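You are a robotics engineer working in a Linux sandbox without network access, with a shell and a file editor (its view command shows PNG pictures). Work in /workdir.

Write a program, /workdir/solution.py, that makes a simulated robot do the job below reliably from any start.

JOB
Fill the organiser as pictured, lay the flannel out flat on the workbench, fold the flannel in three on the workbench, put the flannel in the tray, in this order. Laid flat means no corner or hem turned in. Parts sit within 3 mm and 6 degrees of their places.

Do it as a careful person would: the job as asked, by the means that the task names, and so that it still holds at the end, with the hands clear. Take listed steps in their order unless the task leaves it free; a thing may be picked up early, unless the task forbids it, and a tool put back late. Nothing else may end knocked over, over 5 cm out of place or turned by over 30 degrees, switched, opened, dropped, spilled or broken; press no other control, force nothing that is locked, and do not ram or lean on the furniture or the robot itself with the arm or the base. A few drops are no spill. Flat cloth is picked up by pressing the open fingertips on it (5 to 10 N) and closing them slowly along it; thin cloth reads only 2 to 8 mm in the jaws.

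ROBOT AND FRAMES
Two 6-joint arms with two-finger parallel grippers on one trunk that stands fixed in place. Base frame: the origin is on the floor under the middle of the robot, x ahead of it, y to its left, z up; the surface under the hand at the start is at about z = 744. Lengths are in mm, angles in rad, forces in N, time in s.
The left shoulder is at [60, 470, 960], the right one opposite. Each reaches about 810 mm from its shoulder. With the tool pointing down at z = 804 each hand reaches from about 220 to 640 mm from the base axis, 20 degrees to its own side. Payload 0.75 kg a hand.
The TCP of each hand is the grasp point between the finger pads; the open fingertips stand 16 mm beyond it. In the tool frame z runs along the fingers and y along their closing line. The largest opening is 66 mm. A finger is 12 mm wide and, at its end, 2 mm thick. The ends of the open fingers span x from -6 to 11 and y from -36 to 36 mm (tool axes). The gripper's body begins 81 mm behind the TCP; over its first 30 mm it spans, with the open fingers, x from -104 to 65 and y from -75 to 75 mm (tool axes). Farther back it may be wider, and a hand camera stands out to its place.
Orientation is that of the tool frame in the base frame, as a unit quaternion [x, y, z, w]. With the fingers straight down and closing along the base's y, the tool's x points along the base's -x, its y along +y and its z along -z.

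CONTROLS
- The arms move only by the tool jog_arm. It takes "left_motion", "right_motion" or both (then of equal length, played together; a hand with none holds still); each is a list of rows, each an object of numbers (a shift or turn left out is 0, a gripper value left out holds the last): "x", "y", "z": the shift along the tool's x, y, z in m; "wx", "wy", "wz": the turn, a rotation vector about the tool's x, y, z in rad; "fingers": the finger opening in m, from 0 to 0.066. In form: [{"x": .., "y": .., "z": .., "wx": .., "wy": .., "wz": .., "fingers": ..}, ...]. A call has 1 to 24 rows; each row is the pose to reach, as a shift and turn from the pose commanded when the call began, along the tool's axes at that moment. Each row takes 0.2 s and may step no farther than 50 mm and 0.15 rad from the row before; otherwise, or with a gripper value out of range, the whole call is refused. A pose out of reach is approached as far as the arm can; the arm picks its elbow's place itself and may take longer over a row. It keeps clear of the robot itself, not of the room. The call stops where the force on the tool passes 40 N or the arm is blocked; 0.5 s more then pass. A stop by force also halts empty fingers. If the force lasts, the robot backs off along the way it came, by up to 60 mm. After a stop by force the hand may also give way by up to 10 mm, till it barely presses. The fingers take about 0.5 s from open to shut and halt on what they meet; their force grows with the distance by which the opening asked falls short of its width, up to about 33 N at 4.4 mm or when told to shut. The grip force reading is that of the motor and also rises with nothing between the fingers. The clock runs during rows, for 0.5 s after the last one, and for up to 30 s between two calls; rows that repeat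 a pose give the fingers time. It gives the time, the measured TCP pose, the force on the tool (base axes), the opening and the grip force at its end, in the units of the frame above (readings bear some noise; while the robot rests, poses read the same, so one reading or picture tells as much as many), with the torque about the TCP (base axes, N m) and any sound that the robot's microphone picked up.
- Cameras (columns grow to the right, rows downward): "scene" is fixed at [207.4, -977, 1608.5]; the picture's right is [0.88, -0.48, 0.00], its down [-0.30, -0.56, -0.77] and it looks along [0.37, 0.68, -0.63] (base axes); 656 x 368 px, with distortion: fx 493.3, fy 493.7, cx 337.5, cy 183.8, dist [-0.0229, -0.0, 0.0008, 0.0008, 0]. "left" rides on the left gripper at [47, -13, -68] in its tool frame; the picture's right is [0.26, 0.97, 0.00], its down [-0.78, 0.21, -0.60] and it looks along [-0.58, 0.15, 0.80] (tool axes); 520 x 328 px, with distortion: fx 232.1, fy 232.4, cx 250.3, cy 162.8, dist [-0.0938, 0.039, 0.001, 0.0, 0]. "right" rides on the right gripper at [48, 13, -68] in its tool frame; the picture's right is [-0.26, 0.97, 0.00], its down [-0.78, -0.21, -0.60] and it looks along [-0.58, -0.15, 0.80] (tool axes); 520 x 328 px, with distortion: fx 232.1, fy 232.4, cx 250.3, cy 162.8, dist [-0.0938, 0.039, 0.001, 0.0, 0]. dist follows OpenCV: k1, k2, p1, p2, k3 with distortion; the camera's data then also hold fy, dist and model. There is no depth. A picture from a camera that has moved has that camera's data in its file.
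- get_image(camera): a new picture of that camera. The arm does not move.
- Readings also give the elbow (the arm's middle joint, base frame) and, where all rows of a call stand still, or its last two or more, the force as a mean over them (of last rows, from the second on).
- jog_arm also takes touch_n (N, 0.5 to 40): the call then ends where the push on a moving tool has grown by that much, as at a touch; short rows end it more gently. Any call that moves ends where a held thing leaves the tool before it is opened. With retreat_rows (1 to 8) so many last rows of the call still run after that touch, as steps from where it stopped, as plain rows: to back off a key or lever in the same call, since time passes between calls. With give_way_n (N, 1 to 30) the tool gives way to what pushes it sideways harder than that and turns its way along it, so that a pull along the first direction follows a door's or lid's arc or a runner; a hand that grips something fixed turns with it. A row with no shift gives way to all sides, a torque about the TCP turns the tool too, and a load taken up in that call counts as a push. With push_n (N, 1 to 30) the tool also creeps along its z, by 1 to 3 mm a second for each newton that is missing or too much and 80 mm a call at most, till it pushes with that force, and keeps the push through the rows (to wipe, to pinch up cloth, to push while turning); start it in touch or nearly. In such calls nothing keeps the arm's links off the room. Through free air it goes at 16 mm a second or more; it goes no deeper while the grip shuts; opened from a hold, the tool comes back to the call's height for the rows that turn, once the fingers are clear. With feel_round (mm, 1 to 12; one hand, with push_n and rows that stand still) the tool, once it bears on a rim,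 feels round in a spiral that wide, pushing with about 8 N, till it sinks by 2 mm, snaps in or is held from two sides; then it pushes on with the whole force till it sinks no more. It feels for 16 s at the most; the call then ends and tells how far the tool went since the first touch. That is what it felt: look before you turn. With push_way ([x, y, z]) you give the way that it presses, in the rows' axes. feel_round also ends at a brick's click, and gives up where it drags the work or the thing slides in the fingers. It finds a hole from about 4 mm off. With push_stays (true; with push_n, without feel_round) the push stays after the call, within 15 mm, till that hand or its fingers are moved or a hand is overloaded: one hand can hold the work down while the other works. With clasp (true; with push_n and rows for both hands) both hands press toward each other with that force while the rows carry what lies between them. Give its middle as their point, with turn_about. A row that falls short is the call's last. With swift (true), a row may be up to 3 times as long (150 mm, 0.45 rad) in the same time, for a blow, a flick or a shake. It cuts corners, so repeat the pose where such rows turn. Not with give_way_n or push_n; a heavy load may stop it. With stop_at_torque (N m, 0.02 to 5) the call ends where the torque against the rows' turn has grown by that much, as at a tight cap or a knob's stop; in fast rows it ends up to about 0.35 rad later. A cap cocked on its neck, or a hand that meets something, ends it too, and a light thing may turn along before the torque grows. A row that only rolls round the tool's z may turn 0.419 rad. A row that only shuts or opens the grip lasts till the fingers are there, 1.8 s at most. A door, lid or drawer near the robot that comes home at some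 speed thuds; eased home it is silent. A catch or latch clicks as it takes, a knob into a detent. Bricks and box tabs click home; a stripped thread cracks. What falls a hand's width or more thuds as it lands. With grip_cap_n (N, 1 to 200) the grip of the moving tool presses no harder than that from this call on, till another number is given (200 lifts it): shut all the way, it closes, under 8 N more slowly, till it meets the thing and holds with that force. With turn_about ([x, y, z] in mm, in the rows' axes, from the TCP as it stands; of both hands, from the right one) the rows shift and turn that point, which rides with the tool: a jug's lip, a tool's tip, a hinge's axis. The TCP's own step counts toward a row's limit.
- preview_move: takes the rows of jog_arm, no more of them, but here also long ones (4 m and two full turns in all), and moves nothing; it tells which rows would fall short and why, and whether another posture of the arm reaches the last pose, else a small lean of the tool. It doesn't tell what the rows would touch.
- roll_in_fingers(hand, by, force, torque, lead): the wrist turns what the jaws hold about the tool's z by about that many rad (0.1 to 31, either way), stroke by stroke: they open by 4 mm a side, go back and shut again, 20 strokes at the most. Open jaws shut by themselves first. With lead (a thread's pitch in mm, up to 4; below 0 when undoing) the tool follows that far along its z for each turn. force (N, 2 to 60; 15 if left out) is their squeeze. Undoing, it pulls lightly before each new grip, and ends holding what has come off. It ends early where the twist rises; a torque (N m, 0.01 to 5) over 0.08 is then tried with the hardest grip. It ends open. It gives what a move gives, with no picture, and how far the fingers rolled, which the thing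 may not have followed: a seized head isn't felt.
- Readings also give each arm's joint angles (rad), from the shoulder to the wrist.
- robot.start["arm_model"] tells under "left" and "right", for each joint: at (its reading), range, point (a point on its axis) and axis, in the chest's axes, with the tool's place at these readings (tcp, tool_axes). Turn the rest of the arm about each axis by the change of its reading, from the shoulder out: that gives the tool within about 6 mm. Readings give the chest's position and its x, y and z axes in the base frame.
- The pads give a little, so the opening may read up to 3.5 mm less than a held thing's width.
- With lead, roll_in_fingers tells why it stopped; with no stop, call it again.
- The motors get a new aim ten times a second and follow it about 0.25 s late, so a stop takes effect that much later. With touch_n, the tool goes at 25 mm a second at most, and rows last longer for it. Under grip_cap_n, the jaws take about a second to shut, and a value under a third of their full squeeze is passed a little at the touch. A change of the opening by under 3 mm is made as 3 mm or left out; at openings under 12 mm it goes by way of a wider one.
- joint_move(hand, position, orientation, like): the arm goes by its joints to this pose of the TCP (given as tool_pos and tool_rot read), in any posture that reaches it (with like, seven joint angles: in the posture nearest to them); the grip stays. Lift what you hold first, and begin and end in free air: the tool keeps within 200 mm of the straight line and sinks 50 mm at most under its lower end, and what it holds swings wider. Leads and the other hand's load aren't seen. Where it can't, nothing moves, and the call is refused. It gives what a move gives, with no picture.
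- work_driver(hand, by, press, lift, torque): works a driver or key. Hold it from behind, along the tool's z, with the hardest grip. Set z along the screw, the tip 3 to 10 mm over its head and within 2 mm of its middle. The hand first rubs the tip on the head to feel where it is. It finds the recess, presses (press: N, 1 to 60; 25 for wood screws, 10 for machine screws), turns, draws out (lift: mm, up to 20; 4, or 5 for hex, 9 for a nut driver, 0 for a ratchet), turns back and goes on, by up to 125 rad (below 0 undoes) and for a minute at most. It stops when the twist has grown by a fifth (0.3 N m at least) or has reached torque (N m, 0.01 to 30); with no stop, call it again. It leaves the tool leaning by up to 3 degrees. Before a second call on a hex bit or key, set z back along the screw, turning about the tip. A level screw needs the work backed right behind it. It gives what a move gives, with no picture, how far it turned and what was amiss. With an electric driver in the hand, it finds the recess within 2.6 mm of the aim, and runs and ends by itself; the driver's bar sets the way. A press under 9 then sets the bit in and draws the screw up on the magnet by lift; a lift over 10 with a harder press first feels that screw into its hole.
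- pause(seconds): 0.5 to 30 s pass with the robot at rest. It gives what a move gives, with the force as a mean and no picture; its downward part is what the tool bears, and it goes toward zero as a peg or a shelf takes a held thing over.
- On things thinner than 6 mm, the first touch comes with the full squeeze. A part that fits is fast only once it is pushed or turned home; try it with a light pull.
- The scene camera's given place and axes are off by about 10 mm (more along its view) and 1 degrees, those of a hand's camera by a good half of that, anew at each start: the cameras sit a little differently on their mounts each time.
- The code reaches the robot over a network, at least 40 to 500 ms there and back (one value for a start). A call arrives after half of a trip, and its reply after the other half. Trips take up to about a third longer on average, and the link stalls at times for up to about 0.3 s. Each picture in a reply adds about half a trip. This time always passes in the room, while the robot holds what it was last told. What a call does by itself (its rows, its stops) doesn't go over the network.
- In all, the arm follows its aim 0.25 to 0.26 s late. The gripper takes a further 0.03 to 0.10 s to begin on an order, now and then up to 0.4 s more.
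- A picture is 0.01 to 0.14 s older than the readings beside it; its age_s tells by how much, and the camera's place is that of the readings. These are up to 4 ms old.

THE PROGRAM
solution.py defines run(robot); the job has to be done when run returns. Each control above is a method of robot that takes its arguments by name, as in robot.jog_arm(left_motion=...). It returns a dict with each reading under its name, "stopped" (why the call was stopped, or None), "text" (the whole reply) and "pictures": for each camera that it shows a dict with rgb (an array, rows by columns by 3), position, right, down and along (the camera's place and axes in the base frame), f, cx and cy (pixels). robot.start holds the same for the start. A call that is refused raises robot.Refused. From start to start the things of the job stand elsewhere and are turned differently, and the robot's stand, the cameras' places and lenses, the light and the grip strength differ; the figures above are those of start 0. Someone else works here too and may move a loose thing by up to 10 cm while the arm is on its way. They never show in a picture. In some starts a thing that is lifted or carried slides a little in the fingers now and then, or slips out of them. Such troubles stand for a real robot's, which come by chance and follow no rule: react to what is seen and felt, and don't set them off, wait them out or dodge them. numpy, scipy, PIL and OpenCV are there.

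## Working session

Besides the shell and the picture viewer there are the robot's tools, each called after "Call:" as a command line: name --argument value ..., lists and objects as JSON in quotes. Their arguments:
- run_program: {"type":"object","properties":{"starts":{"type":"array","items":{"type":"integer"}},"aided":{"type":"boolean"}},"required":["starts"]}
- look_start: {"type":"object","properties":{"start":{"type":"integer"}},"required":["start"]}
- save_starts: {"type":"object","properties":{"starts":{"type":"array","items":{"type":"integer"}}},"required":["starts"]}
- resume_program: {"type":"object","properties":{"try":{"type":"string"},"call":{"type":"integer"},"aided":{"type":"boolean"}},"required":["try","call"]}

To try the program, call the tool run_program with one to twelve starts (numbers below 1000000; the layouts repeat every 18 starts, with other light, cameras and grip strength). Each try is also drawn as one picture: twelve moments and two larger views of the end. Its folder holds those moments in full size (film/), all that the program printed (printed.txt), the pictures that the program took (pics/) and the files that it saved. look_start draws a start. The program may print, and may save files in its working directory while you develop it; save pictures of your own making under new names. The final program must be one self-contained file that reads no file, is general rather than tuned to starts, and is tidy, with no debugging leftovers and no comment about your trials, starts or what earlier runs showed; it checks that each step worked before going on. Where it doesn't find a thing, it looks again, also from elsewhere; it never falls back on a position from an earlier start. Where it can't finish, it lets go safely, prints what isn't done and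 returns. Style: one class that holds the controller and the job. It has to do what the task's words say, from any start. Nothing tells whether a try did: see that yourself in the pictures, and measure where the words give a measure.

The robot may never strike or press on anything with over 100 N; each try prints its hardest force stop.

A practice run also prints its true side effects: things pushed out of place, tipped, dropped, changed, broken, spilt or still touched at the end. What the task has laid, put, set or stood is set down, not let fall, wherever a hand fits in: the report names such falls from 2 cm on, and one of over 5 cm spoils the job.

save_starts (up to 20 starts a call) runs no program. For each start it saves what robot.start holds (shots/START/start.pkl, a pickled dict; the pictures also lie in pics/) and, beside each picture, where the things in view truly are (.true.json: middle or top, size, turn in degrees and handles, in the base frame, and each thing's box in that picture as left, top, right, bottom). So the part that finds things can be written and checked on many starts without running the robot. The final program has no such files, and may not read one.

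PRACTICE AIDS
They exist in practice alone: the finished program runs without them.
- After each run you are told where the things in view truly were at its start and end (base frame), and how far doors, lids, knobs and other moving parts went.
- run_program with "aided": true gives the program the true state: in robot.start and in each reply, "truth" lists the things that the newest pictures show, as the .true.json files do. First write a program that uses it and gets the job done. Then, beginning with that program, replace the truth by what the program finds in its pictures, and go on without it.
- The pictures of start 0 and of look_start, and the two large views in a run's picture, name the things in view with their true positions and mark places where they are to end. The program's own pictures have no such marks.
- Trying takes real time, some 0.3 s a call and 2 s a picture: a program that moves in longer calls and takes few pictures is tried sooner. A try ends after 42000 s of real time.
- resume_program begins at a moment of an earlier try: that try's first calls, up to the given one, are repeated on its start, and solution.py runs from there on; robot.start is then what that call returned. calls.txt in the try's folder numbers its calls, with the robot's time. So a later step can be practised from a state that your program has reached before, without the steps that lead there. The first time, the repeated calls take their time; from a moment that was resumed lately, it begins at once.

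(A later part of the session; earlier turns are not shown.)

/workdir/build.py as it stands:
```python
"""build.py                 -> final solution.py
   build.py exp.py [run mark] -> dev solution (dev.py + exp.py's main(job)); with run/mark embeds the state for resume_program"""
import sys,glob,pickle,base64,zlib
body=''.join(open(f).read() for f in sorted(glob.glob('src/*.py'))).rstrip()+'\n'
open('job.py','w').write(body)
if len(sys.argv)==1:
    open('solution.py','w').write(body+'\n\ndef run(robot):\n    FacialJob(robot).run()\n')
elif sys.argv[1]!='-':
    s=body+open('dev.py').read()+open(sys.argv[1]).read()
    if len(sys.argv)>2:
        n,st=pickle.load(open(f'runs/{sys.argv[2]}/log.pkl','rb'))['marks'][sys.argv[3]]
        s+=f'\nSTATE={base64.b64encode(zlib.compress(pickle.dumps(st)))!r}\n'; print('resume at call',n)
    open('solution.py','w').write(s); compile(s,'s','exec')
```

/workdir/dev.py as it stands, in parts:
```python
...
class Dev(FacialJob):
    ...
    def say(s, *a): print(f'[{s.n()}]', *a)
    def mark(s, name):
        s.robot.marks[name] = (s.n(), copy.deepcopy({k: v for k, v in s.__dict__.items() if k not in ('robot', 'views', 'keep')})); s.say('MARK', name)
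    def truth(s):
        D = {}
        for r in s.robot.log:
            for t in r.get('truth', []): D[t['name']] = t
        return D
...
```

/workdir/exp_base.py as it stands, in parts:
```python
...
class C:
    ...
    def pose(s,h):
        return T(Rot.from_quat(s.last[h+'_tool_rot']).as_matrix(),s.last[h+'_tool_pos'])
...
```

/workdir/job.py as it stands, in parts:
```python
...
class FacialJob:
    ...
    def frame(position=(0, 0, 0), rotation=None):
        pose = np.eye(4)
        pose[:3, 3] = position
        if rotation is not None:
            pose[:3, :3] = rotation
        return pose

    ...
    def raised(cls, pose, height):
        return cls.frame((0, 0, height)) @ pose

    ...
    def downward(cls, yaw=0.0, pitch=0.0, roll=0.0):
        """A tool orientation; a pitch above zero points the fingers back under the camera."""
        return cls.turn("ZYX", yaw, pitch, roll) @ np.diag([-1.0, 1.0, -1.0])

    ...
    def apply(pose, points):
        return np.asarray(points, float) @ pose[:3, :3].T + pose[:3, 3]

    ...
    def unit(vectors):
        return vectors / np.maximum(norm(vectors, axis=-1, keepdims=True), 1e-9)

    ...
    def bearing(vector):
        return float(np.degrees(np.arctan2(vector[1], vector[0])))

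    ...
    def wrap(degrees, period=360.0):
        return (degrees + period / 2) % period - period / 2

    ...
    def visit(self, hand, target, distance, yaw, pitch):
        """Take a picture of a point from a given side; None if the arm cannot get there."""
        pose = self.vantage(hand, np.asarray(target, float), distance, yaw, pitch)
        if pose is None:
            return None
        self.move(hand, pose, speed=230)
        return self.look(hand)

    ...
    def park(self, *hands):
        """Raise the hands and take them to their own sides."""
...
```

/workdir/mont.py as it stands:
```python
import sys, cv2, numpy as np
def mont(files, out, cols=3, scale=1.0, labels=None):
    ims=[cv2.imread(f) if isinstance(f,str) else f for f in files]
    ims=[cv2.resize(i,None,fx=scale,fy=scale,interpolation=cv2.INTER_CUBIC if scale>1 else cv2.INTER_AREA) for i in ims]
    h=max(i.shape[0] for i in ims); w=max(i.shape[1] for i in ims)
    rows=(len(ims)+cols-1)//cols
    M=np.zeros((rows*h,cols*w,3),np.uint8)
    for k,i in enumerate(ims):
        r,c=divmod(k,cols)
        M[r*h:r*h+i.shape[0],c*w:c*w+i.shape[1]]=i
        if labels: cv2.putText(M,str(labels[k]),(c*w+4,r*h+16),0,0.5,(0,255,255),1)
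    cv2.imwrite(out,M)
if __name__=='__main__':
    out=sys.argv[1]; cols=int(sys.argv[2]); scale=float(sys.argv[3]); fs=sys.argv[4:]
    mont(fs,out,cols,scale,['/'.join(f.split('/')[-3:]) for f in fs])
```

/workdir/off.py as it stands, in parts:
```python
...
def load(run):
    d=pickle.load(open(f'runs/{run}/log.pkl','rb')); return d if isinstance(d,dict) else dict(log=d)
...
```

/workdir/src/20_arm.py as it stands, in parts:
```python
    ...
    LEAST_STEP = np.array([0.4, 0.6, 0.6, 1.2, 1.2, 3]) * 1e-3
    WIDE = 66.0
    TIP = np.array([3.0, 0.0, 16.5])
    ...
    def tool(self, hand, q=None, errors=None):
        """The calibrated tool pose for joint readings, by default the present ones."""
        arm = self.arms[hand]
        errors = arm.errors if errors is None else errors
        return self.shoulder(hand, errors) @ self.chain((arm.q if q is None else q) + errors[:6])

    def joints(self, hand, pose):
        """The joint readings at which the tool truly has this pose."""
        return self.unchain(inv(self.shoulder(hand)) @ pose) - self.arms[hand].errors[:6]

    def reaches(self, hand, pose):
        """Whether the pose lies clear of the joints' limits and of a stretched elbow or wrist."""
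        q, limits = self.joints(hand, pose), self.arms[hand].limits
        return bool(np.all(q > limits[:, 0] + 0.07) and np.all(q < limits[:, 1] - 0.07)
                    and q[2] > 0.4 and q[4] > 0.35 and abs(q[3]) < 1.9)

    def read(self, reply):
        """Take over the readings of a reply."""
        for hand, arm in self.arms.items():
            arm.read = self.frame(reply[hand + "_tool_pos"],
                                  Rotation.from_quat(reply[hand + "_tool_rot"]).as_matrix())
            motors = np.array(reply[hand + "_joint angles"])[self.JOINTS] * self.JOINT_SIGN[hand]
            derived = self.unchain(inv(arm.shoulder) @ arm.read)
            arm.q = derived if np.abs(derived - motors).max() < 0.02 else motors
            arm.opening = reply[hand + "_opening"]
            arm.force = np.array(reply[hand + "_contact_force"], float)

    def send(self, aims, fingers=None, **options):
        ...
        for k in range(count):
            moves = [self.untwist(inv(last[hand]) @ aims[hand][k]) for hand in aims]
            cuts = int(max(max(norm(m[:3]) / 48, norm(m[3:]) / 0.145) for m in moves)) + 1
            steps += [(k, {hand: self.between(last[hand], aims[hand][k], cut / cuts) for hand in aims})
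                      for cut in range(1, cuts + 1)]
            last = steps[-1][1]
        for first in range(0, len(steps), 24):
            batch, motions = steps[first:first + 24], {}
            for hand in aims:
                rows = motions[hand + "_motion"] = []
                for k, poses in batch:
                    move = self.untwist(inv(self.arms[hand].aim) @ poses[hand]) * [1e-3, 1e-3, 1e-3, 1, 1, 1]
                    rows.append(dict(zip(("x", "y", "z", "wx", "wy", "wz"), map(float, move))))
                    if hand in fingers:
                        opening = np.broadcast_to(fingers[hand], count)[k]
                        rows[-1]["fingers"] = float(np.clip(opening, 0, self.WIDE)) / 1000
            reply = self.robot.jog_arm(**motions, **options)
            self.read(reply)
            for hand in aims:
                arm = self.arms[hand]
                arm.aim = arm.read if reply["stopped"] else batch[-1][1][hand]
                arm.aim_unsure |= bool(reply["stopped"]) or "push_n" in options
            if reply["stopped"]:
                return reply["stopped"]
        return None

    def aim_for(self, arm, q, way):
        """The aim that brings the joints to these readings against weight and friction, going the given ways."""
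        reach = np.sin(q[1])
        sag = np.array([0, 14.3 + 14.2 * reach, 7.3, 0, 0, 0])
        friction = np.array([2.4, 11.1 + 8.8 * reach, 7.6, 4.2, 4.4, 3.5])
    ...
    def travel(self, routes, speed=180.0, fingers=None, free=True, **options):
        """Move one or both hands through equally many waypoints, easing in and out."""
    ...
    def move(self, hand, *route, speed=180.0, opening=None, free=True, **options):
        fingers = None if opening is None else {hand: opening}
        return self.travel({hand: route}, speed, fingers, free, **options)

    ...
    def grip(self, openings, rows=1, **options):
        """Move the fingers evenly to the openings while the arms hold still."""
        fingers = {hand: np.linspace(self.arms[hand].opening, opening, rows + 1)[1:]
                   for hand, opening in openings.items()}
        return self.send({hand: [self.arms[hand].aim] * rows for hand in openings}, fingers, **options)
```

View /workdir/tmp/a.png

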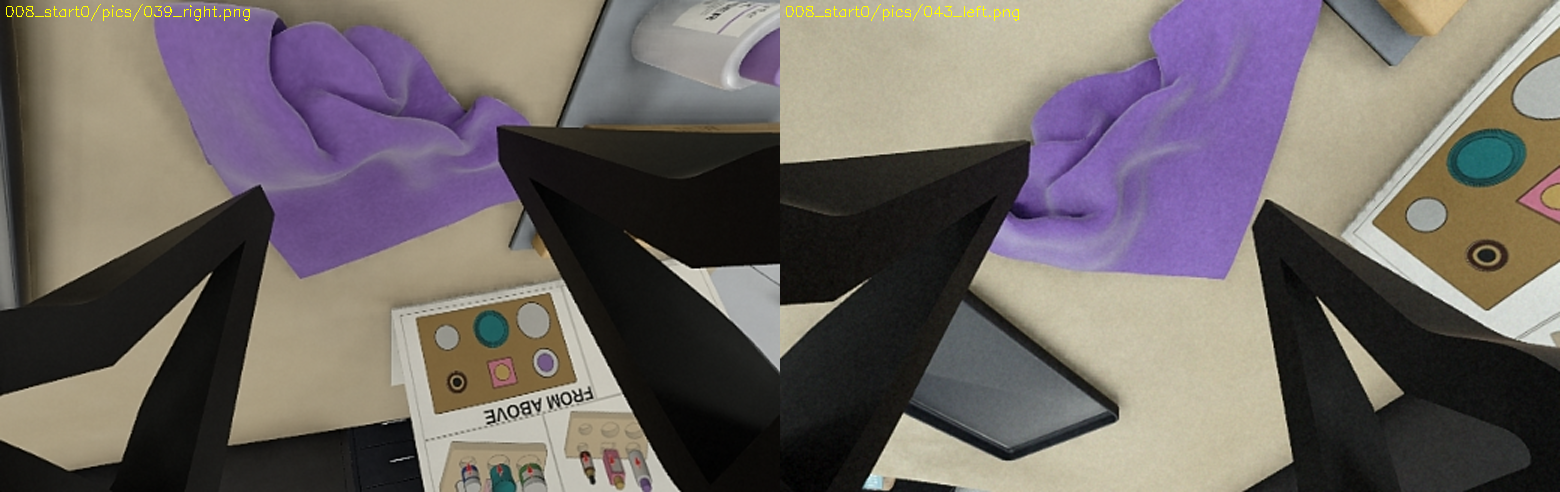

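```bash
cd /workdir && cat > src/70_cloth.py <<'E'
    # ------------------------------------------------------------------ handling the flannel

    def tip_pose(self, point, yaw, pitch=0.0):
        """The tool pose that has the fingertips at a point."""
        return self.frame(point, self.downward(yaw, pitch)) @ self.frame(-self.TIP)

    def least_pitch(self, hand, point, yaw):
        """How far the fingers have to point forward to reach a point; None if they cannot."""
        return next((pitch for pitch in range(0, -50, -2) if self.reaches(hand, self.tip_pose(point, yaw, pitch))), None)

    def pinch(self, poses, opening=36.0, depth=6.0):
        """Press the open fingertips on the cloth and close them. Tells whether every hand holds cloth."""
        fingers = dict.fromkeys(poses, opening)
        self.travel({hand: [self.raised(pose, 80), self.raised(pose, 22)] for hand, pose in poses.items()}, 160, fingers)
        self.travel({hand: [self.raised(pose, -depth)] for hand, pose in poses.items()}, 40, free=False)
        self.grip(dict.fromkeys(poses, 0), 8)
        return all(self.arms[hand].opening > 1 for hand in poses)

E
cat >> dev.py <<'E'
def st(j, t='', pic=('scene',)):
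    for c in pic: j.robot.get_image(camera=c)
    f = j.truth().get('flannel', {})
    j.say(t, *[f"{h[0]} {j.apply(j.tool(h), j.TIP) - [0, 0, j.bench]} o{a.opening} F{a.force}" for h, a in j.arms.items()], str(f.get('own_corners')).replace('.0', ''), f.get('lies_open'), f.get('top_z'))
def tp(j, h, x, y, z, yaw, pitch=None):
    p = np.array([x, y, j.bench + z]); return j.tip_pose(p, yaw, j.least_pitch(h, p, yaw) if pitch is None else pitch)
E
cat > e3.py <<'E'
def main(j):
    h='left'; P=tp(j,h,545,60,0,-40,-22)
    j.pinch({h:P}); st(j,'pinched',('scene',h))
    j.move(h,j.raised(P,25),free=False); st(j,'lifted',('scene',h))
    j.move(h,tp(j,h,400,10,25,-20,-10),speed=80); st(j,'dragged',('scene',h))
    j.move(h,tp(j,h,400,10,8,-20,-10),speed=80); j.grip({h:30},3); j.move(h,j.raised(j.tool(h),120)); 
    j.visit(h,(400,0,750),360,-30,10); st(j,'free')
    j.mark('dragged')
E
python3 build.py e3.py 008_start0 surveyed
```

```text
resume at call 28
```

Call:
resume_program --try "008_start0" --call 28 --aided true

```text
start 0: the program ran to its end; ended at 96 s after 17 calls; force stops 0; side effects: none; picture: runs/009_start0/film.png
truly, at the start (base frame, mm): cleanser bottle middle [406.0, 219.0, 796.0], turned -88.0 degrees; rose toner flask middle [407.0, 470.0, 761.0], turned -13.0 degrees; serum dropper bottle middle [331.0, 353.0, 791.0], turned -50.0 degrees; clay mask pot middle [323.0, 291.0, 775.0], turned -88.0 degrees; mask mixing cup middle [337.0, 188.0, 774.0], turned 34.0 degrees; eye balm pot middle [275.0, 372.0, 773.0], turned -168.0 degrees; flannel middle [488.0, 2.0, 762.0], its own corners [[511.0, -90.0, 747.0], [502.0, -19.0, 747.0], [526.0, 185.0, 755.0], [633.0, -32.0, 749.0]], 41% lying open; workbench top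 [641.0, -41.0, 744.0], turned -88.0 degrees; cloth tray top [488.0, -311.0, 748.0], turned -115.0 degrees; tray middle [488.0, -311.0, 754.0], turned -115.0 degrees; facial kit board middle [437.0, 296.0, 748.0], turned -88.0 degrees
truly, at the end (base frame, mm): cleanser bottle middle [406.0, 219.0, 796.0], turned -88.0 degrees; rose toner flask middle [407.0, 470.0, 761.0], turned -13.0 degrees; serum dropper bottle middle [331.0, 353.0, 791.0], turned -50.0 degrees; clay mask pot middle [323.0, 291.0, 775.0], turned -88.0 degrees; mask mixing cup middle [337.0, 188.0, 774.0], turned 34.0 degrees; eye balm pot middle [275.0, 372.0, 773.0], turned -168.0 degrees; flannel middle [429.0, -22.0, 761.0], its own corners [[510.0, -67.0, 760.0], [461.0, -16.0, 753.0], [350.0, 139.0, 747.0], [566.0, 39.0, 749.0]], 40% lying open; workbench top [641.0, -41.0, 744.0], turned -88.0 degrees; cloth tray top [488.0, -311.0, 748.0], turned -115.0 degrees; tray middle [488.0, -311.0, 754.0], turned -115.0 degrees; facial kit board middle [437.0, 296.0, 748.0], turned -88.0 degrees; facial organiser middle [532.0, 300.0, 765.0], turned -88.0 degrees
```

```bash
cd /workdir && cat > pv.py <<'E'
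"""pv.py run [cols] [scale] [first] [last] [cams]: montage of the pictures of a run"""
import sys,pickle,cv2,glob
from mont import mont
a=sys.argv; run=sorted(glob.glob('runs/'+a[1]+'*'))[-1]; L=pickle.load(open(run+'/log.pkl','rb'))['log']; ims=[];lab=[]
lo=int(a[4]) if len(a)>4 else 1; hi=int(a[5]) if len(a)>5 else 9999
for n,r in enumerate(L):
    for c,p in r.get('pictures',{}).items():
        if lo<=n<=hi and (len(a)<7 or c[0] in a[6]):
            im=p['rgb'][...,::-1]
            if c=='scene': im=cv2.resize(im[50:330,60:504],(520,328),interpolation=cv2.INTER_CUBIC)
            ims.append(im); lab.append(f'{n}{c[0]}')
mont(ims,'tmp/a.png',int(a[2]) if len(a)>2 else 4,float(a[3]) if len(a)>3 else .75,lab); print(len(ims))
E
cat runs/009_start0/out.txt; python3 pv.py 009
```

```text
[5] pinched l [552.7  57.1   5. ] o0.0 F[-8.2  6.4  9.1] r [ 326.8 -450.8  271.1] o66.0 F[8.7 1.3 1.6] [[515, -88, 747], [503, -19, 747], [536, 176, 747], [645, -25, 749]] 0.41 798.0
[8] lifted l [545.3  61.8  25. ] o0.0 F[ 14.  -11.6  -6.3] r [ 326.8 -450.8  271.1] o66.0 F[9.  1.  0.8] [[514, -88, 747], [503, -19, 747], [535, 177, 747], [645, -26, 749]] 0.42 799.0
[11] dragged l [400.9  10.4  27.6] o0.0 F[ 1.9 -1.8 -5.7] r [ 326.7 -450.8  271.1] o66.0 F[8.1 0.5 1.9] [[506, -71, 765], [464, -13, 752], [374, 155, 747], [574, 33, 749]] 0.4 801.0
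[17] free l [319.5  18.7 252.6] o29.7 F[-4.8  7.7 -1.9] r [ 326.7 -450.8  271.1] o66.0 F[8.9 0.1 0.7] [[510, -67, 760], [461, -16, 753], [350, 139, 747], [566, 39, 749]] 0.4 801.0
[17] MARK dragged
8
```

View /workdir/tmp/a.png

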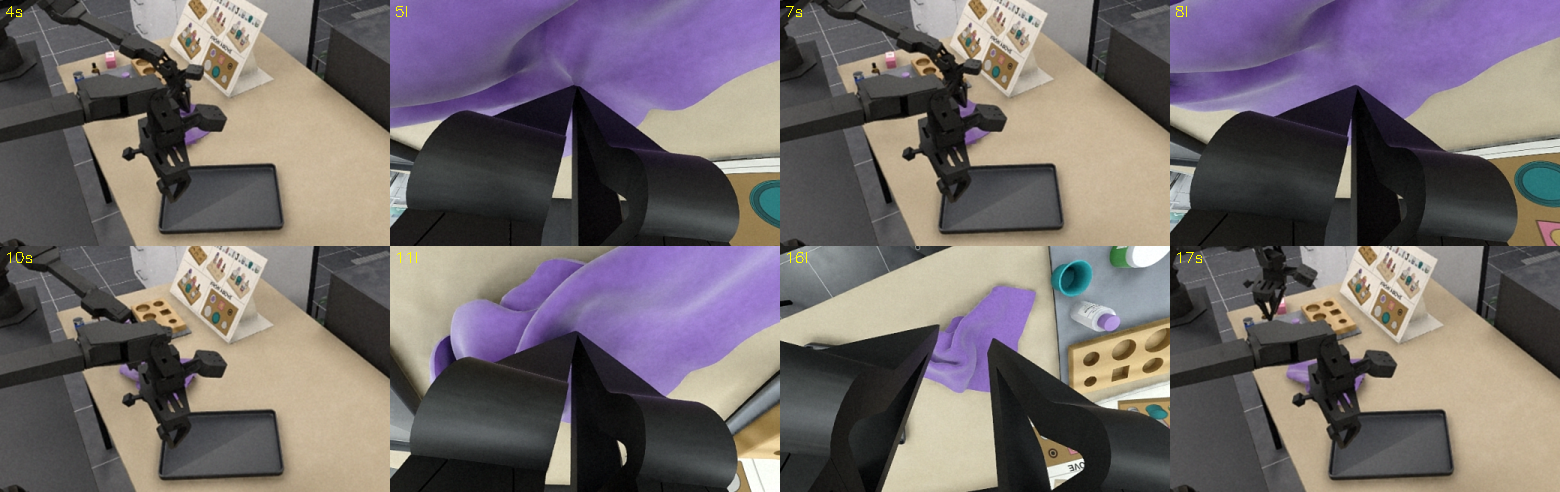

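```bash
cd /workdir && python3 - <<'E'
s=open('src/20_arm.py').read()
s=s.replace('''    def read(self, reply):''','''    def pressing(self, hand, pose, force, point=TIP):
        """The pose to go to, so that the soft joints press a point of the tool down with this force at the given pose."""
        q = self.joints(hand, pose)
        heights = np.array([self.apply(self.tool(hand, q + step), point)[2] for step in np.eye(7, 6) * 1e-3])
        return self.tool(hand, q - (heights[:6] - heights[6]) * force / self.STIFFNESS)

    def read(self, reply):''').replace('''    WIDE = 66.0''','''    STIFFNESS = np.array([100, 265, 227, 60, 45, 40])
    WIDE = 66.0''')
open('src/20_arm.py','w').write(s)
s=open('src/70_cloth.py').read()
s=s.replace("depth=6.0","force=6.0").replace("[self.raised(pose, -depth)] for","[pose, self.pressing(hand, pose, force)] for")
open('src/70_cloth.py','w').write(s)
E
cat > e3.py <<'E'
def main(j):
    L,R='left','right'
    P={L:tp(j,L,360,125,4,50),R:tp(j,R,550,37,4,45)}
    j.pinch({R:P[R]}); j.pinch({L:P[L]}); st(j,'pinched',('scene',L,R))
    def both(x,z,w=108,y=0,p=0): return {L:[tp(j,L,x,y+w,z,-15,p)],R:[tp(j,R,x,y-w,z,-20,p)]}
    j.travel({h:[j.raised(P[h],40)] for h in P},80,free=False); st(j,'lifted',('scene',L,R))
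    j.travel(both(440,150),80); st(j,'up')
    j.travel(both(400,300),80); st(j,'up',('scene',L,R)); j.mark('hang')
    j.travel(both(300,290),80); st(j,'back')
    j.travel(both(420,150),80); st(j,'half')
    j.travel(both(540,15,p=-15),80); st(j,'down')
    j.grip({L:30,R:30},3); j.travel(both(530,120,p=-15),80); st(j,'free')
    j.park(L); j.grip({R:66}); j.visit(R,(420,0,750),400,10,15); st(j,'free')
    j.mark('laid')
E
python3 build.py e3.py 009_start0 dragged; tail -3 runs/009_start0/calls.txt
```

```text
resume at call 17
43 95.3 s jog_arm
44 95.6 s get_image
45 96.1 s get_image
```

```bash
cd /workdir && python3 - <<'E'
s=open('build.py').read()
s=s.replace("        s+=f'\\nSTATE","        n+=int(open(f'runs/{sys.argv[2]}/calls.txt').read().strip().split('\\n')[-1].split()[0])-len(pickle.load(open(f'runs/{sys.argv[2]}/log.pkl','rb'))['log'])+1\n        s+=f'\\nSTATE")
open('build.py','w').write(s)
E
python3 build.py e3.py 009_start0 dragged
```

```text
resume at call 45
```

Call:
resume_program --try "009_start0" --call 45 --aided true

```text
start 0: the program ran to its end; ended at 153 s after 33 calls; force stops 0; side effects: none; picture: runs/010_start0/film.png
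truly, at the start (base frame, mm): cleanser bottle middle [406.0, 219.0, 796.0], turned -88.0 degrees; rose toner flask middle [407.0, 470.0, 761.0], turned -13.0 degrees; serum dropper bottle middle [331.0, 353.0, 791.0], turned -50.0 degrees; clay mask pot middle [323.0, 291.0, 775.0], turned -88.0 degrees; mask mixing cup middle [337.0, 188.0, 774.0], turned 34.0 degrees; eye balm pot middle [275.0, 372.0, 773.0], turned -168.0 degrees; flannel middle [488.0, 2.0, 762.0], its own corners [[511.0, -90.0, 747.0], [502.0, -19.0, 747.0], [526.0, 185.0, 755.0], [633.0, -32.0, 749.0]], 41% lying open; workbench top [641.0, -41.0, 744.0], turned -88.0 degrees; cloth tray top [488.0, -311.0, 748.0], turned -115.0 degrees; tray middle [488.0, -311.0, 754.0], turned -115.0 degrees; facial kit board middle [437.0, 296.0, 748.0], turned -88.0 degrees
truly, at the end (base frame, mm): cleanser bottle middle [406.0, 219.0, 796.0], turned -88.0 degrees; rose toner flask middle [407.0, 470.0, 761.0], turned -13.0 degrees; serum dropper bottle middle [331.0, 353.0, 791.0], turned -50.0 degrees; clay mask pot middle [323.0, 291.0, 775.0], turned -88.0 degrees; mask mixing cup middle [337.0, 188.0, 774.0], turned 34.0 degrees; eye balm pot middle [275.0, 372.0, 773.0], turned -168.0 degrees; flannel middle [431.0, -20.0, 761.0], its own corners [[510.0, -66.0, 757.0], [466.0, -13.0, 753.0], [355.0, 144.0, 747.0], [576.0, 42.0, 748.0]], 42% lying open; workbench top [641.0, -41.0, 744.0], turned -88.0 degrees; cloth tray top [488.0, -311.0, 748.0], turned -115.0 degrees; facial kit board middle [437.0, 296.0, 748.0], turned -88.0 degrees; facial organiser middle [532.0, 300.0, 765.0], turned -88.0 degrees; tray middle [488.0, -311.0, 754.0], turned -115.0 degrees
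```

```bash
cd /workdir && cat runs/010_start0/out.txt; python3 pv.py 010
```

```text
   [call 6] STOPPED stopped in row 7 (left hand): the held thing left the tool; the commanded pose is now the measured one
[9] pinched l [358.6 122.7   3. ] o3.3 F[-1.1  1.8  3.4] r [547.5  38.7   6.8] o0.0 F[0.5 1.5 2.1] [[510, -66, 757], [466, -13, 753], [362, 139, 747], [571, 27, 749]] 0.4 800.0
[13] lifted l [365.  118.8  57.2] o3.9 F[ 0.4 -0.9 -6.3] r [553.6  46.2  75.9] o0.0 F[10.4 13.4 -6.5] [[510, -66, 757], [466, -13, 753], [355, 144, 747], [576, 42, 748]] 0.42 800.0
[15] up l [442.2 106.4 161.1] o3.9 F[-11.1  10.   -2.8] r [ 441.2 -103.8  172.3] o0.0 F[13.  13.5 -1.8] [[510, -66, 757], [466, -13, 753], [355, 144, 747], [576, 42, 748]] 0.42 800.0
[19] up l [398.8 107.7 299.7] o3.9 F[-11.1  13.   -8.9] r [ 396.3 -111.7  314.3] o0.0 F[-6.8 -7.5 -7.4] [[510, -66, 757], [466, -13, 753], [355, 144, 747], [576, 42, 748]] 0.42 800.0
[19] MARK hang
[21] back l [299.8 107.4 290.8] o3.9 F[  8.  -12.3   4.7] r [ 298.1 -108.3  304.7] o0.0 F[ 9.1 12.1  5.7] [[510, -66, 757], [466, -13, 753], [355, 144, 747], [576, 42, 748]] 0.42 800.0
[23] half l [421.1 106.2 149.9] o3.9 F[-9.5  8.9  0.6] r [ 424.  -103.2  168.6] o0.0 F[-9.1 -8.8 -0.6] [[510, -66, 757], [466, -13, 753], [355, 144, 747], [576, 42, 748]] 0.42 800.0
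[25] down l [540.5 107.8  15.9] o3.9 F[-9.8  8.   4. ] r [547.6 -97.6  35.1] o0.0 F[-12.9 -11.9   3.7] [[510, -66, 757], [466, -13, 753], [355, 144, 747], [576, 42, 748]] 0.42 800.0
[28] free l [530.  108.9 120.3] o30.0 F[ 2.9 -2.1 -5.6] r [ 532.5 -106.4  135.8] o30.0 F[ 3.3  1.5 -5.8] [[510, -66, 757], [466, -13, 753], [355, 144, 747], [576, 42, 748]] 0.42 800.0
[33] free l [325.5 449.4 270.8] o30.0 F[ 7.7 -1.6  1.2] r [324.6 -26.3 298.8] o66.0 F[ -9.7 -13.7  -8.3] [[510, -66, 757], [466, -13, 753], [355, 144, 747], [576, 42, 748]] 0.42 800.0
[33] MARK laid
16
```

View /workdir/tmp/a.png

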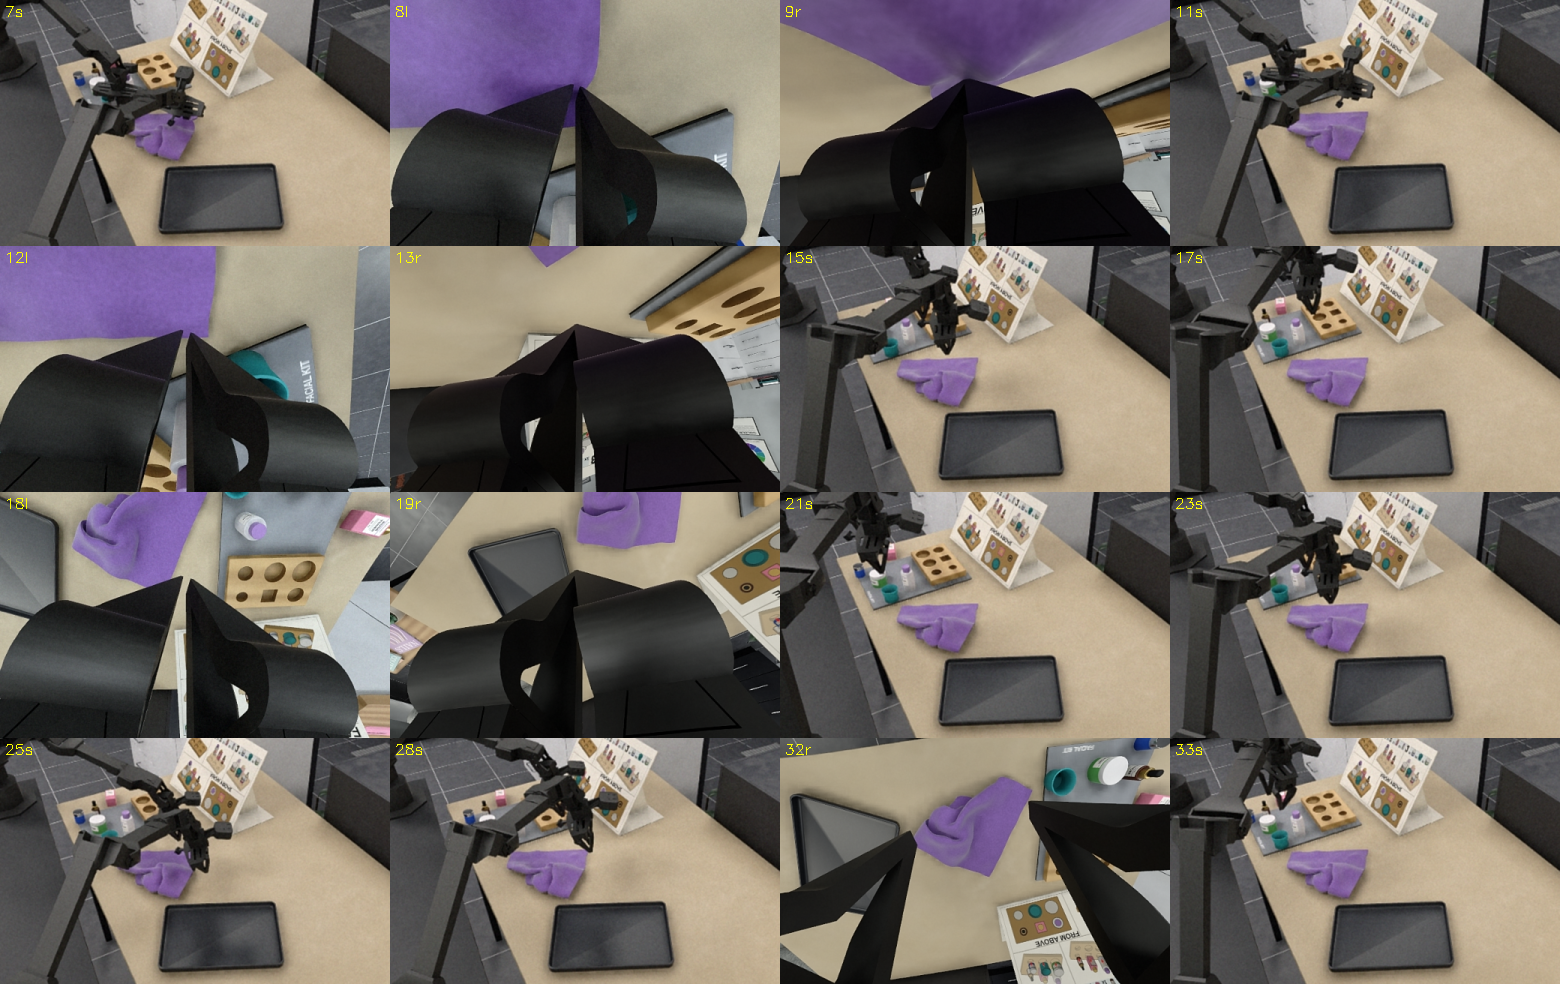

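```bash
cd /workdir && python3 - <<'E'
s=open('src/20_arm.py').read()
a=s.index("            for hand in aims:\n                arm = self.arms[hand]\n                arm.aim = arm.read if"); b=s.index("        return None\n",a)
s=s[:a]+'''            if reply["stopped"]:
                for arm in self.arms.values():
                    arm.aim, arm.aim_unsure = arm.read, True
                return reply["stopped"]
            for hand in aims:
                self.arms[hand].aim = batch[-1][1][hand]
                self.arms[hand].aim_unsure |= "push_n" in options
'''+s[b:]
open('src/20_arm.py','w').write(s)
E
cat > e4.py <<'E'
def main(j):
    h='left'; a=j.arms[h]; st(j)
    for along,inside,ang,op,force,rows,pitch in [(40,25,0,60,7,10,0),(40,12,0,60,7,10,0),(30,20,0,44,7,10,0),(30,20,0,44,12,10,0),(25,25,45,50,7,10,0),(20,35,90,50,7,10,0),(20,10,90,50,7,10,0),(10,10,45,50,7,10,0),(30,30,135,50,7,10,0)]:
        C=np.array(j.truth()['flannel']['own_corners'])[:,:2]+[3,4]; u=j.unit(C[3]-C[2]); n=np.array([u[1],-u[0]]); p=C[2]+along*u+inside*n
        yaw=j.wrap(j.bearing(u)-ang+90+30,180)-30; P=tp(j,h,*p,4,yaw,pitch)
        j.move(h,j.raised(P,60),j.raised(P,20),opening=op); j.move(h,P,j.pressing(h,P,force),speed=40,free=False); t0=j.apply(j.tool(h),j.TIP)-[*p,j.bench]; F=a.force[2]
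        if j.grip({h:0},rows): j.grip({h:0},2)
        o=a.opening; t1=j.apply(j.tool(h),j.TIP)-[*p,j.bench]; j.robot.get_image(camera=h)
        j.move(h,j.raised(P,60),speed=60); j.robot.get_image(camera=h); j.robot.get_image(camera='scene')
        j.say((along,inside,ang,op,force),t0,t1,F,'open',o,a.opening,'corner',np.array(j.truth()['flannel']['own_corners'][2])-[*p,744])
        j.move(h,j.raised(P,8),speed=60); j.grip({h:40},3); j.move(h,j.raised(P,70)); j.robot.get_image(camera='scene')
E
python3 build.py e4.py 009_start0 dragged
```

```text
resume at call 45
```

Call:
resume_program --try "009_start0" --call 45 --aided true

```text
start 0: the program ran to its end; ended at 278 s after 102 calls; force stops 0; side effects: none; picture: runs/011_start0/film.png
truly, at the start (base frame, mm): cleanser bottle middle [406.0, 219.0, 796.0], turned -88.0 degrees; rose toner flask middle [407.0, 470.0, 761.0], turned -13.0 degrees; serum dropper bottle middle [331.0, 353.0, 791.0], turned -50.0 degrees; clay mask pot middle [323.0, 291.0, 775.0], turned -88.0 degrees; mask mixing cup middle [337.0, 188.0, 774.0], turned 34.0 degrees; eye balm pot middle [275.0, 372.0, 773.0], turned -168.0 degrees; flannel middle [488.0, 2.0, 762.0], its own corners [[511.0, -90.0, 747.0], [502.0, -19.0, 747.0], [526.0, 185.0, 755.0], [633.0, -32.0, 749.0]], 41% lying open; workbench top [641.0, -41.0, 744.0], turned -88.0 degrees; cloth tray top [488.0, -311.0, 748.0], turned -115.0 degrees; tray middle [488.0, -311.0, 754.0], turned -115.0 degrees; facial kit board middle [437.0, 296.0, 748.0], turned -88.0 degrees
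truly, at the end (base frame, mm): cleanser bottle middle [406.0, 219.0, 796.0], turned -88.0 degrees; rose toner flask middle [407.0, 470.0, 761.0], turned -13.0 degrees; serum dropper bottle middle [331.0, 353.0, 791.0], turned -50.0 degrees; mask mixing cup middle [337.0, 188.0, 774.0], turned 34.0 degrees; flannel middle [372.0, 0.0, 759.0], its own corners [[485.0, -8.0, 758.0], [428.0, 45.0, 747.0], [214.0, 113.0, 734.0], [414.0, 136.0, 749.0]], 42% lying open; workbench top [641.0, -41.0, 744.0], turned -88.0 degrees; cloth tray top [488.0, -311.0, 748.0], turned -115.0 degrees; facial kit board middle [437.0, 296.0, 748.0], turned -88.0 degrees; tray middle [488.0, -311.0, 754.0], turned -115.0 degrees; facial organiser middle [532.0, 300.0, 765.0], turned -88.0 degrees
```

```bash
cd /workdir && cat runs/011_start0/out.txt; python3 pv.py 011 6 .5 1 999 l
```

```text
[1]  l [319.5  18.7 252.6] o29.7 F[-4.8  7.7 -1.9] r [ 326.7 -450.8  271.1] o66.0 F[8.9 0.1 0.7] [[510, -67, 760], [461, -16, 753], [350, 139, 747], [566, 39, 749]] 0.4 801.0
[8] (40, 25, 0, 60, 7) [-0.   0.5  2.6] [0.9 1.4 2.7] 12.2 open 4.2 4.2 corner [ 4.2 18.5 46. ]
[19] (40, 12, 0, 60, 7) [-0.9  0.9  3.1] [1.  1.  2.7] 11.5 open 4.5 4.2 corner [-9.   9.8 44. ]
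[30] (30, 20, 0, 44, 7) [-1.2  0.6  2.9] [1.7 0.5 3.2] 13.4 open 8.7 3.3 corner [-0.5 13.4 63. ]
   [call 37] STOPPED stopped in row 3 (left hand): the held thing left the tool; the commanded pose is now the measured one
[42] (30, 20, 0, 44, 12) [-0.2  0.3  2.9] [-0.4  0.1  3.4] 16.0 open 4.2 3.9 corner [-3.1 15.9 72. ]
   [call 51] STOPPED stopped in row 4 (left hand): the held thing left the tool; the commanded pose is now the measured one
[53] (25, 25, 45, 50, 7) [-0.5 -0.4  2.8] [-0.   0.1  3.3] 13.1 open 2.1 0.0 corner [-43.   16.8   3. ]
[64] (20, 35, 90, 50, 7) [-0.6  0.1  3.4] [-0.   0.8  3.3] 11.4 open 4.2 4.2 corner [-24.1   6.1  50. ]
[75] (20, 10, 90, 50, 7) [-0.6  0.5  3. ] [-1.9  0.5  2.8] 11.3 open 13.5 7.5 corner [-20.6  -3.1  55. ]
[86] (10, 10, 45, 50, 7) [-1.2  0.4  3.2] [1.4 0.4 3. ] 10.5 open 3.9 3.9 corner [ 5.1 12.6 67. ]
   [call 93] STOPPED stopped in row 3 (left hand): the held thing left the tool; the commanded pose is now the measured one
[98] (30, 30, 135, 50, 7) [-0.3  1.   2.8] [-2.5 -0.7  4.2] 11.8 open 6.6 6.6 corner [-33.1  26.5  79. ]
18
```

View /workdir/tmp/a.png

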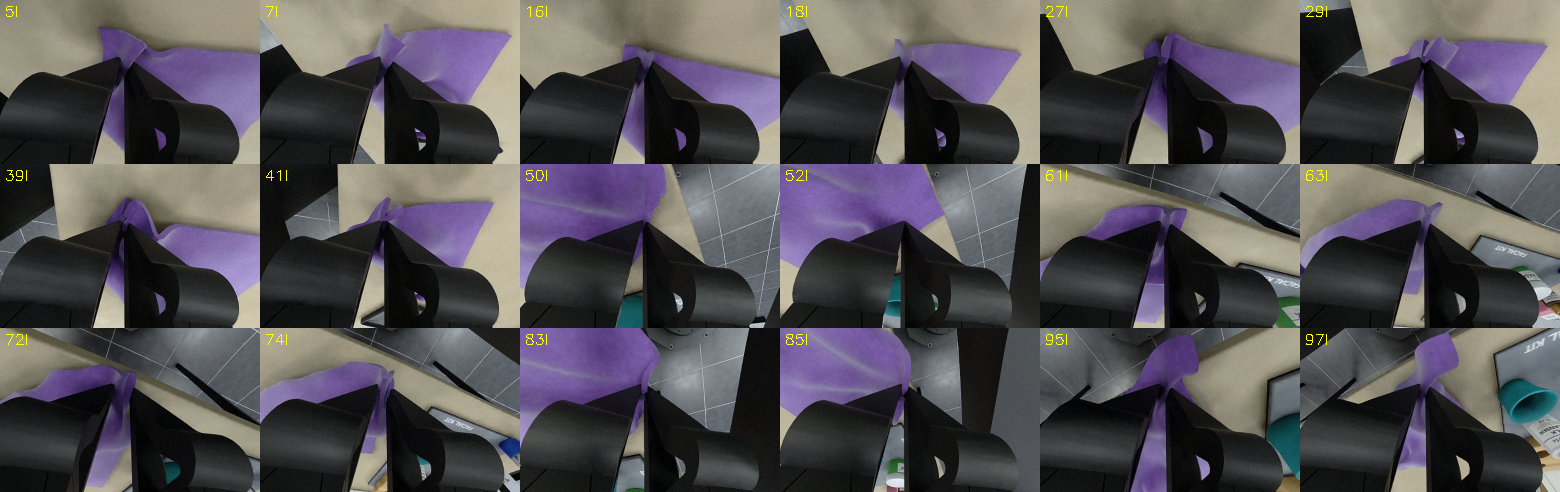

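```bash
cd /workdir
python3 - <<'E'
s=open('src/70_cloth.py').read()
s=s.replace("opening=36.0, force=6.0","opening=58.0, force=7.0").replace('''        self.grip(dict.fromkeys(poses, 0), 8)
''','''        for rows in (10, 3, 2, 1):
            if not self.grip(dict.fromkeys(poses, 0), rows):
                break
''')
open('src/70_cloth.py','w').write(s)
E
cat > e3.py <<'E'
def main(j):
    L,R='left','right'; st(j)
    C=np.array(j.truth()['flannel']['own_corners'])[:,:2]+[3,4]; u=j.unit(C[3]-C[2]); n=np.array([u[1],-u[0]])
    P={L:tp(j,L,*(C[2]+38*u+16*n),4,65),R:tp(j,R,*(C[3]-38*u+20*n),4,55)}
    j.pinch(P); st(j,'pinched',('scene',L,R))
    def both(x,z,w=80,y=0,p=0): return {L:[tp(j,L,x,y+w,z,0,p)],R:[tp(j,R,x,y-w,z,-10,p)]}
    j.travel({h:[j.raised(P[h],40)] for h in P},80); st(j,'lifted')
    j.travel(both(440,150),80); st(j,'up')
    j.travel(both(400,300),80); st(j,'up',('scene',L,R)); j.mark('hang')
    j.travel(both(300,290),80); st(j,'back')
    j.travel(both(420,150),80); st(j,'half')
    j.travel(both(540,15,p=-15),80); st(j,'down')
    j.grip({L:50,R:50},3); j.travel(both(530,120,p=-15),80); st(j,'free')
    j.park(L); j.grip({R:66}); j.visit(R,(420,0,750),400,10,15); st(j,'free')
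    j.mark('laid')
E
python3 build.py e3.py 009_start0 dragged
```

```text
resume at call 45
```

Call:
resume_program --try "009_start0" --call 45 --aided true

```text
start 0: the program ran to its end; ended at 146 s after 30 calls; force stops 0; side effects: none; picture: runs/012_start0/film.png
truly, at the start (base frame, mm): cleanser bottle middle [406.0, 219.0, 796.0], turned -88.0 degrees; rose toner flask middle [407.0, 470.0, 761.0], turned -13.0 degrees; serum dropper bottle middle [331.0, 353.0, 791.0], turned -50.0 degrees; clay mask pot middle [323.0, 291.0, 775.0], turned -88.0 degrees; mask mixing cup middle [337.0, 188.0, 774.0], turned 34.0 degrees; eye balm pot middle [275.0, 372.0, 773.0], turned -168.0 degrees; flannel middle [488.0, 2.0, 762.0], its own corners [[511.0, -90.0, 747.0], [502.0, -19.0, 747.0], [526.0, 185.0, 755.0], [633.0, -32.0, 749.0]], 41% lying open; workbench top [641.0, -41.0, 744.0], turned -88.0 degrees; cloth tray top [488.0, -311.0, 748.0], turned -115.0 degrees; tray middle [488.0, -311.0, 754.0], turned -115.0 degrees; facial kit board middle [437.0, 296.0, 748.0], turned -88.0 degrees
truly, at the end (base frame, mm): cleanser bottle middle [406.0, 219.0, 796.0], turned -88.0 degrees; rose toner flask middle [407.0, 470.0, 761.0], turned -13.0 degrees; serum dropper bottle middle [331.0, 353.0, 791.0], turned -50.0 degrees; clay mask pot middle [323.0, 291.0, 775.0], turned -88.0 degrees; mask mixing cup middle [337.0, 188.0, 774.0], turned 34.0 degrees; eye balm pot middle [275.0, 372.0, 773.0], turned -168.0 degrees; flannel middle [395.0, -18.0, 751.0], its own corners [[291.0, -183.0, 747.0], [426.0, 25.0, 747.0], [558.0, 124.0, 747.0], [515.0, -106.0, 748.0]], 70% lying open; workbench top [641.0, -41.0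, 744.0], turned -88.0 degrees; cloth tray top [488.0, -311.0, 748.0], turned -115.0 degrees; facial kit board middle [437.0, 296.0, 748.0], turned -88.0 degrees; facial organiser middle [532.0, 300.0, 765.0], turned -88.0 degrees; tray middle [488.0, -311.0, 754.0], turned -115.0 degrees
```

```bash
cd /workdir && cat runs/012_start0/out.txt; python3 pv.py 012
```

```text
[1]  l [319.5  18.7 252.6] o29.7 F[-4.8  7.7 -1.9] r [ 326.7 -450.8  271.1] o66.0 F[8.9 0.1 0.7] [[510, -67, 760], [461, -16, 753], [350, 139, 747], [566, 39, 749]] 0.4 801.0
   [call 4] STOPPED stopped in row 8 (right hand): the held thing left the tool; the commanded pose is now the measured one
[8] pinched l [388.8 112.7   4.4] o4.5 F[ 0.9 -2.   1.9] r [505.7  58.3   7. ] o4.2 F[0.  2.3 1.2] [[507, -57, 747], [464, -11, 755], [375, 128, 747], [534, 59, 747]] 0.35 801.0
[10] lifted l [392.  108.9  60.4] o4.5 F[ 4.3 -3.  -7. ] r [511.9  59.7  63.2] o4.2 F[12.6 20.  -6.2] [[509, -52, 757], [465, 7, 747], [396, 124, 786], [533, 68, 786]] 0.33 821.0
[12] up l [448.4  83.1 147.8] o4.8 F[-2.6  4.2 -2.1] r [418.8 -54.7 159. ] o4.8 F[-2.  13.8 -3.3] [[511, -57, 759], [470, 21, 747], [465, 81, 872], [425, -63, 868]] 0.23 926.0
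[16] up l [405.8  82.  294.7] o5.1 F[-2.2  5.8 -9.2] r [375.4 -55.4 306.6] o4.8 F[-18.7  -4.7  -8.9] [[422, -161, 750], [461, 22, 747], [421, 84, 1019], [381, -63, 1015]] 0.24 1073.0
[16] MARK hang
[18] back l [308.6  77.3 283.4] o4.8 F[ 21.4 -26.3   3.1] r [278.  -60.  293.6] o4.8 F[-3.1 24.9  5.7] [[285, -196, 747], [387, 26, 747], [324, 82, 1007], [285, -66, 1003]] 0.29 1060.0
[20] half l [428.6  84.7 147.9] o4.8 F[ 0.5  5.  -4.7] r [395.1 -50.7 156.7] o4.5 F[-19.6  -1.6   3. ] [[290, -199, 747], [390, 25, 747], [446, 84, 872], [404, -62, 866]] 0.42 923.0
[22] down l [550.   92.9  17.3] o5.1 F[ 1.7  6.3 -0.1] r [514.3 -44.6  19.5] o5.1 F[-24.1  -9.1   6.1] [[291, -183, 747], [426, 24, 747], [565, 107, 754], [526, -76, 747]] 0.63 783.0
[25] free l [514.2  67.5 123.9] o49.8 F[ 1.5 -0.7 -5.2] r [ 549.9 -116.5  111.5] o49.5 F[ 1.7  1.4 -5.6] [[291, -183, 747], [426, 25, 747], [558, 124, 747], [515, -106, 748]] 0.7 777.0
[30] free l [322.1 443.2 269.9] o49.8 F[ 7.7 -1.4  2. ] r [350.5 -39.2 287. ] o65.7 F[-12.6 -16.4  -8.2] [[291, -183, 747], [426, 25, 747], [558, 124, 747], [515, -106, 748]] 0.7 777.0
[30] MARK laid
15
```

View /workdir/tmp/a.png

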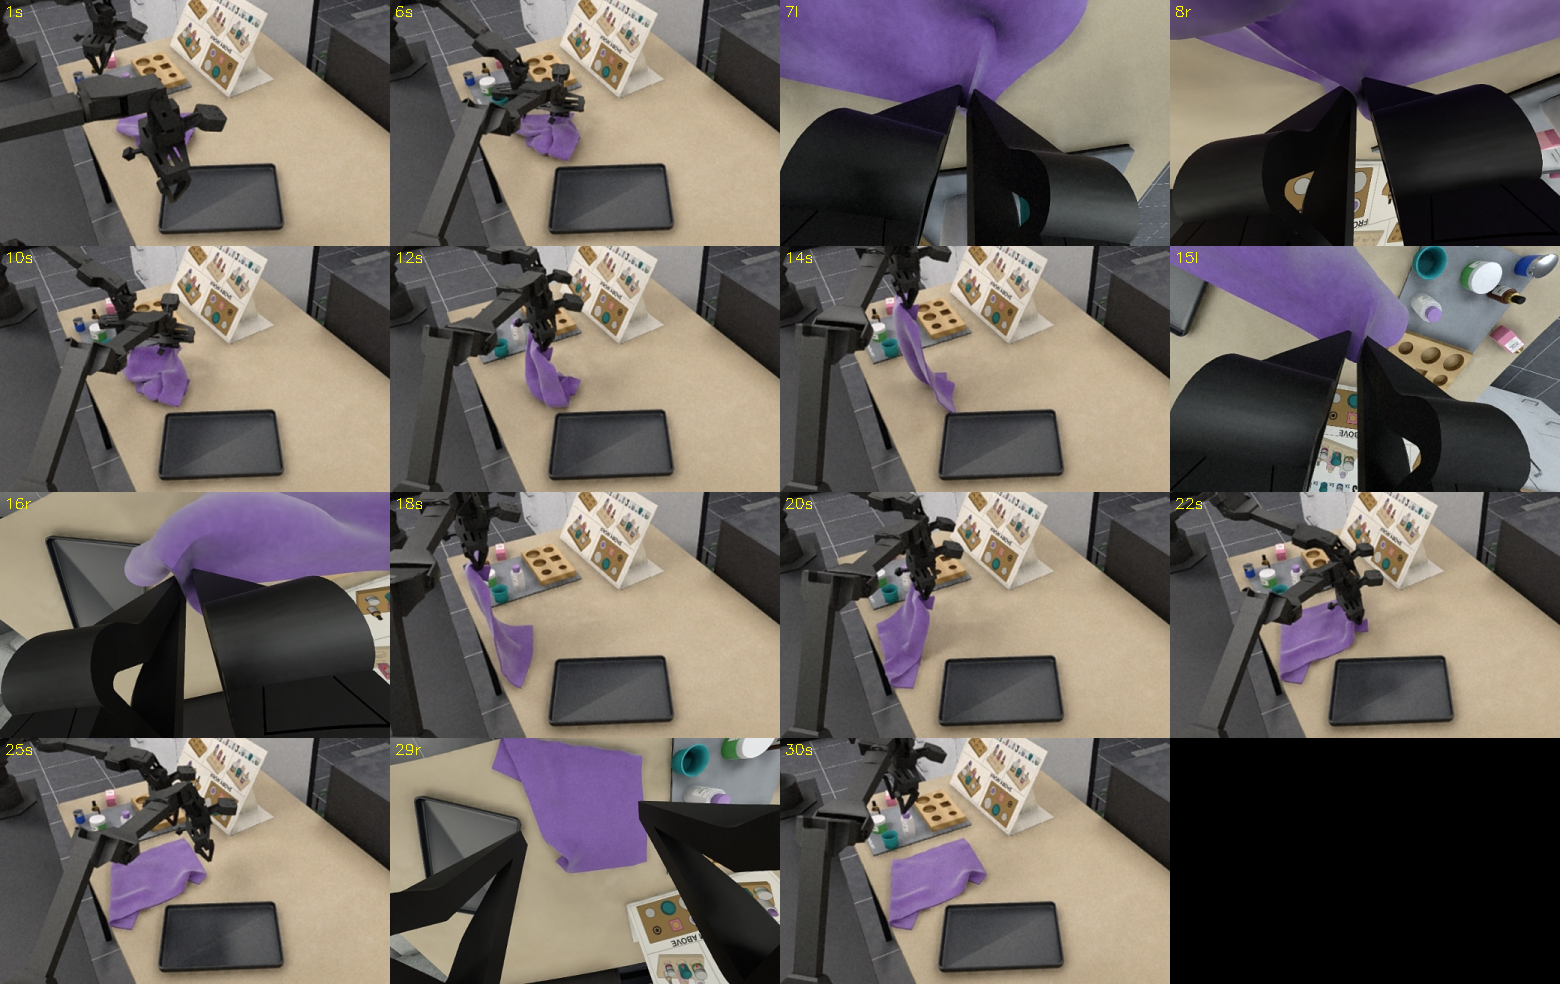

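```bash
cd /workdir && cat > e3.py <<'E'
def main(j):
    L,R='left','right'; st(j)
    C=np.array(j.truth()['flannel']['own_corners'])[:,:2]+[3,4]; u=j.unit(C[3]-C[2]); n=np.array([u[1],-u[0]])
    P={L:tp(j,L,*(C[2]+34*u+16*n),4,65),R:tp(j,R,*(C[3]-34*u+20*n),4,55)}
    j.pinch(P,54); st(j,'pinched')
    def both(x,z,w=60,y=0,p=0): return {L:[tp(j,L,x,y+w,z,-10,p)],R:[tp(j,R,x,y-w,z,10,p)]}
    j.travel({h:[j.raised(P[h],40)] for h in P},80); st(j,'lifted')
    j.travel(both(440,150,p=-20),80,free=False)
    j.travel(both(400,440,p=-65),80,free=False); st(j,'up',('scene',L,R)); j.mark('hang')
    j.travel(both(300,430,p=-65),80,free=False); st(j,'back')
    j.travel(both(300,340,p=-50),80,free=False); st(j,'touch')
    j.travel(both(450,170,p=-30),80,free=False); st(j,'half')
    j.travel(both(620,15,p=-42),80,free=False); st(j,'down')
    j.grip({L:54,R:54},3); j.travel(both(600,120,p=-42),80); st(j,'free')
    j.park(L); j.grip({R:66}); j.visit(R,(440,0,750),450,10,15); st(j,'free')
    j.mark('laid')
E
python3 build.py e3.py 009_start0 dragged
```

```text
resume at call 45
```

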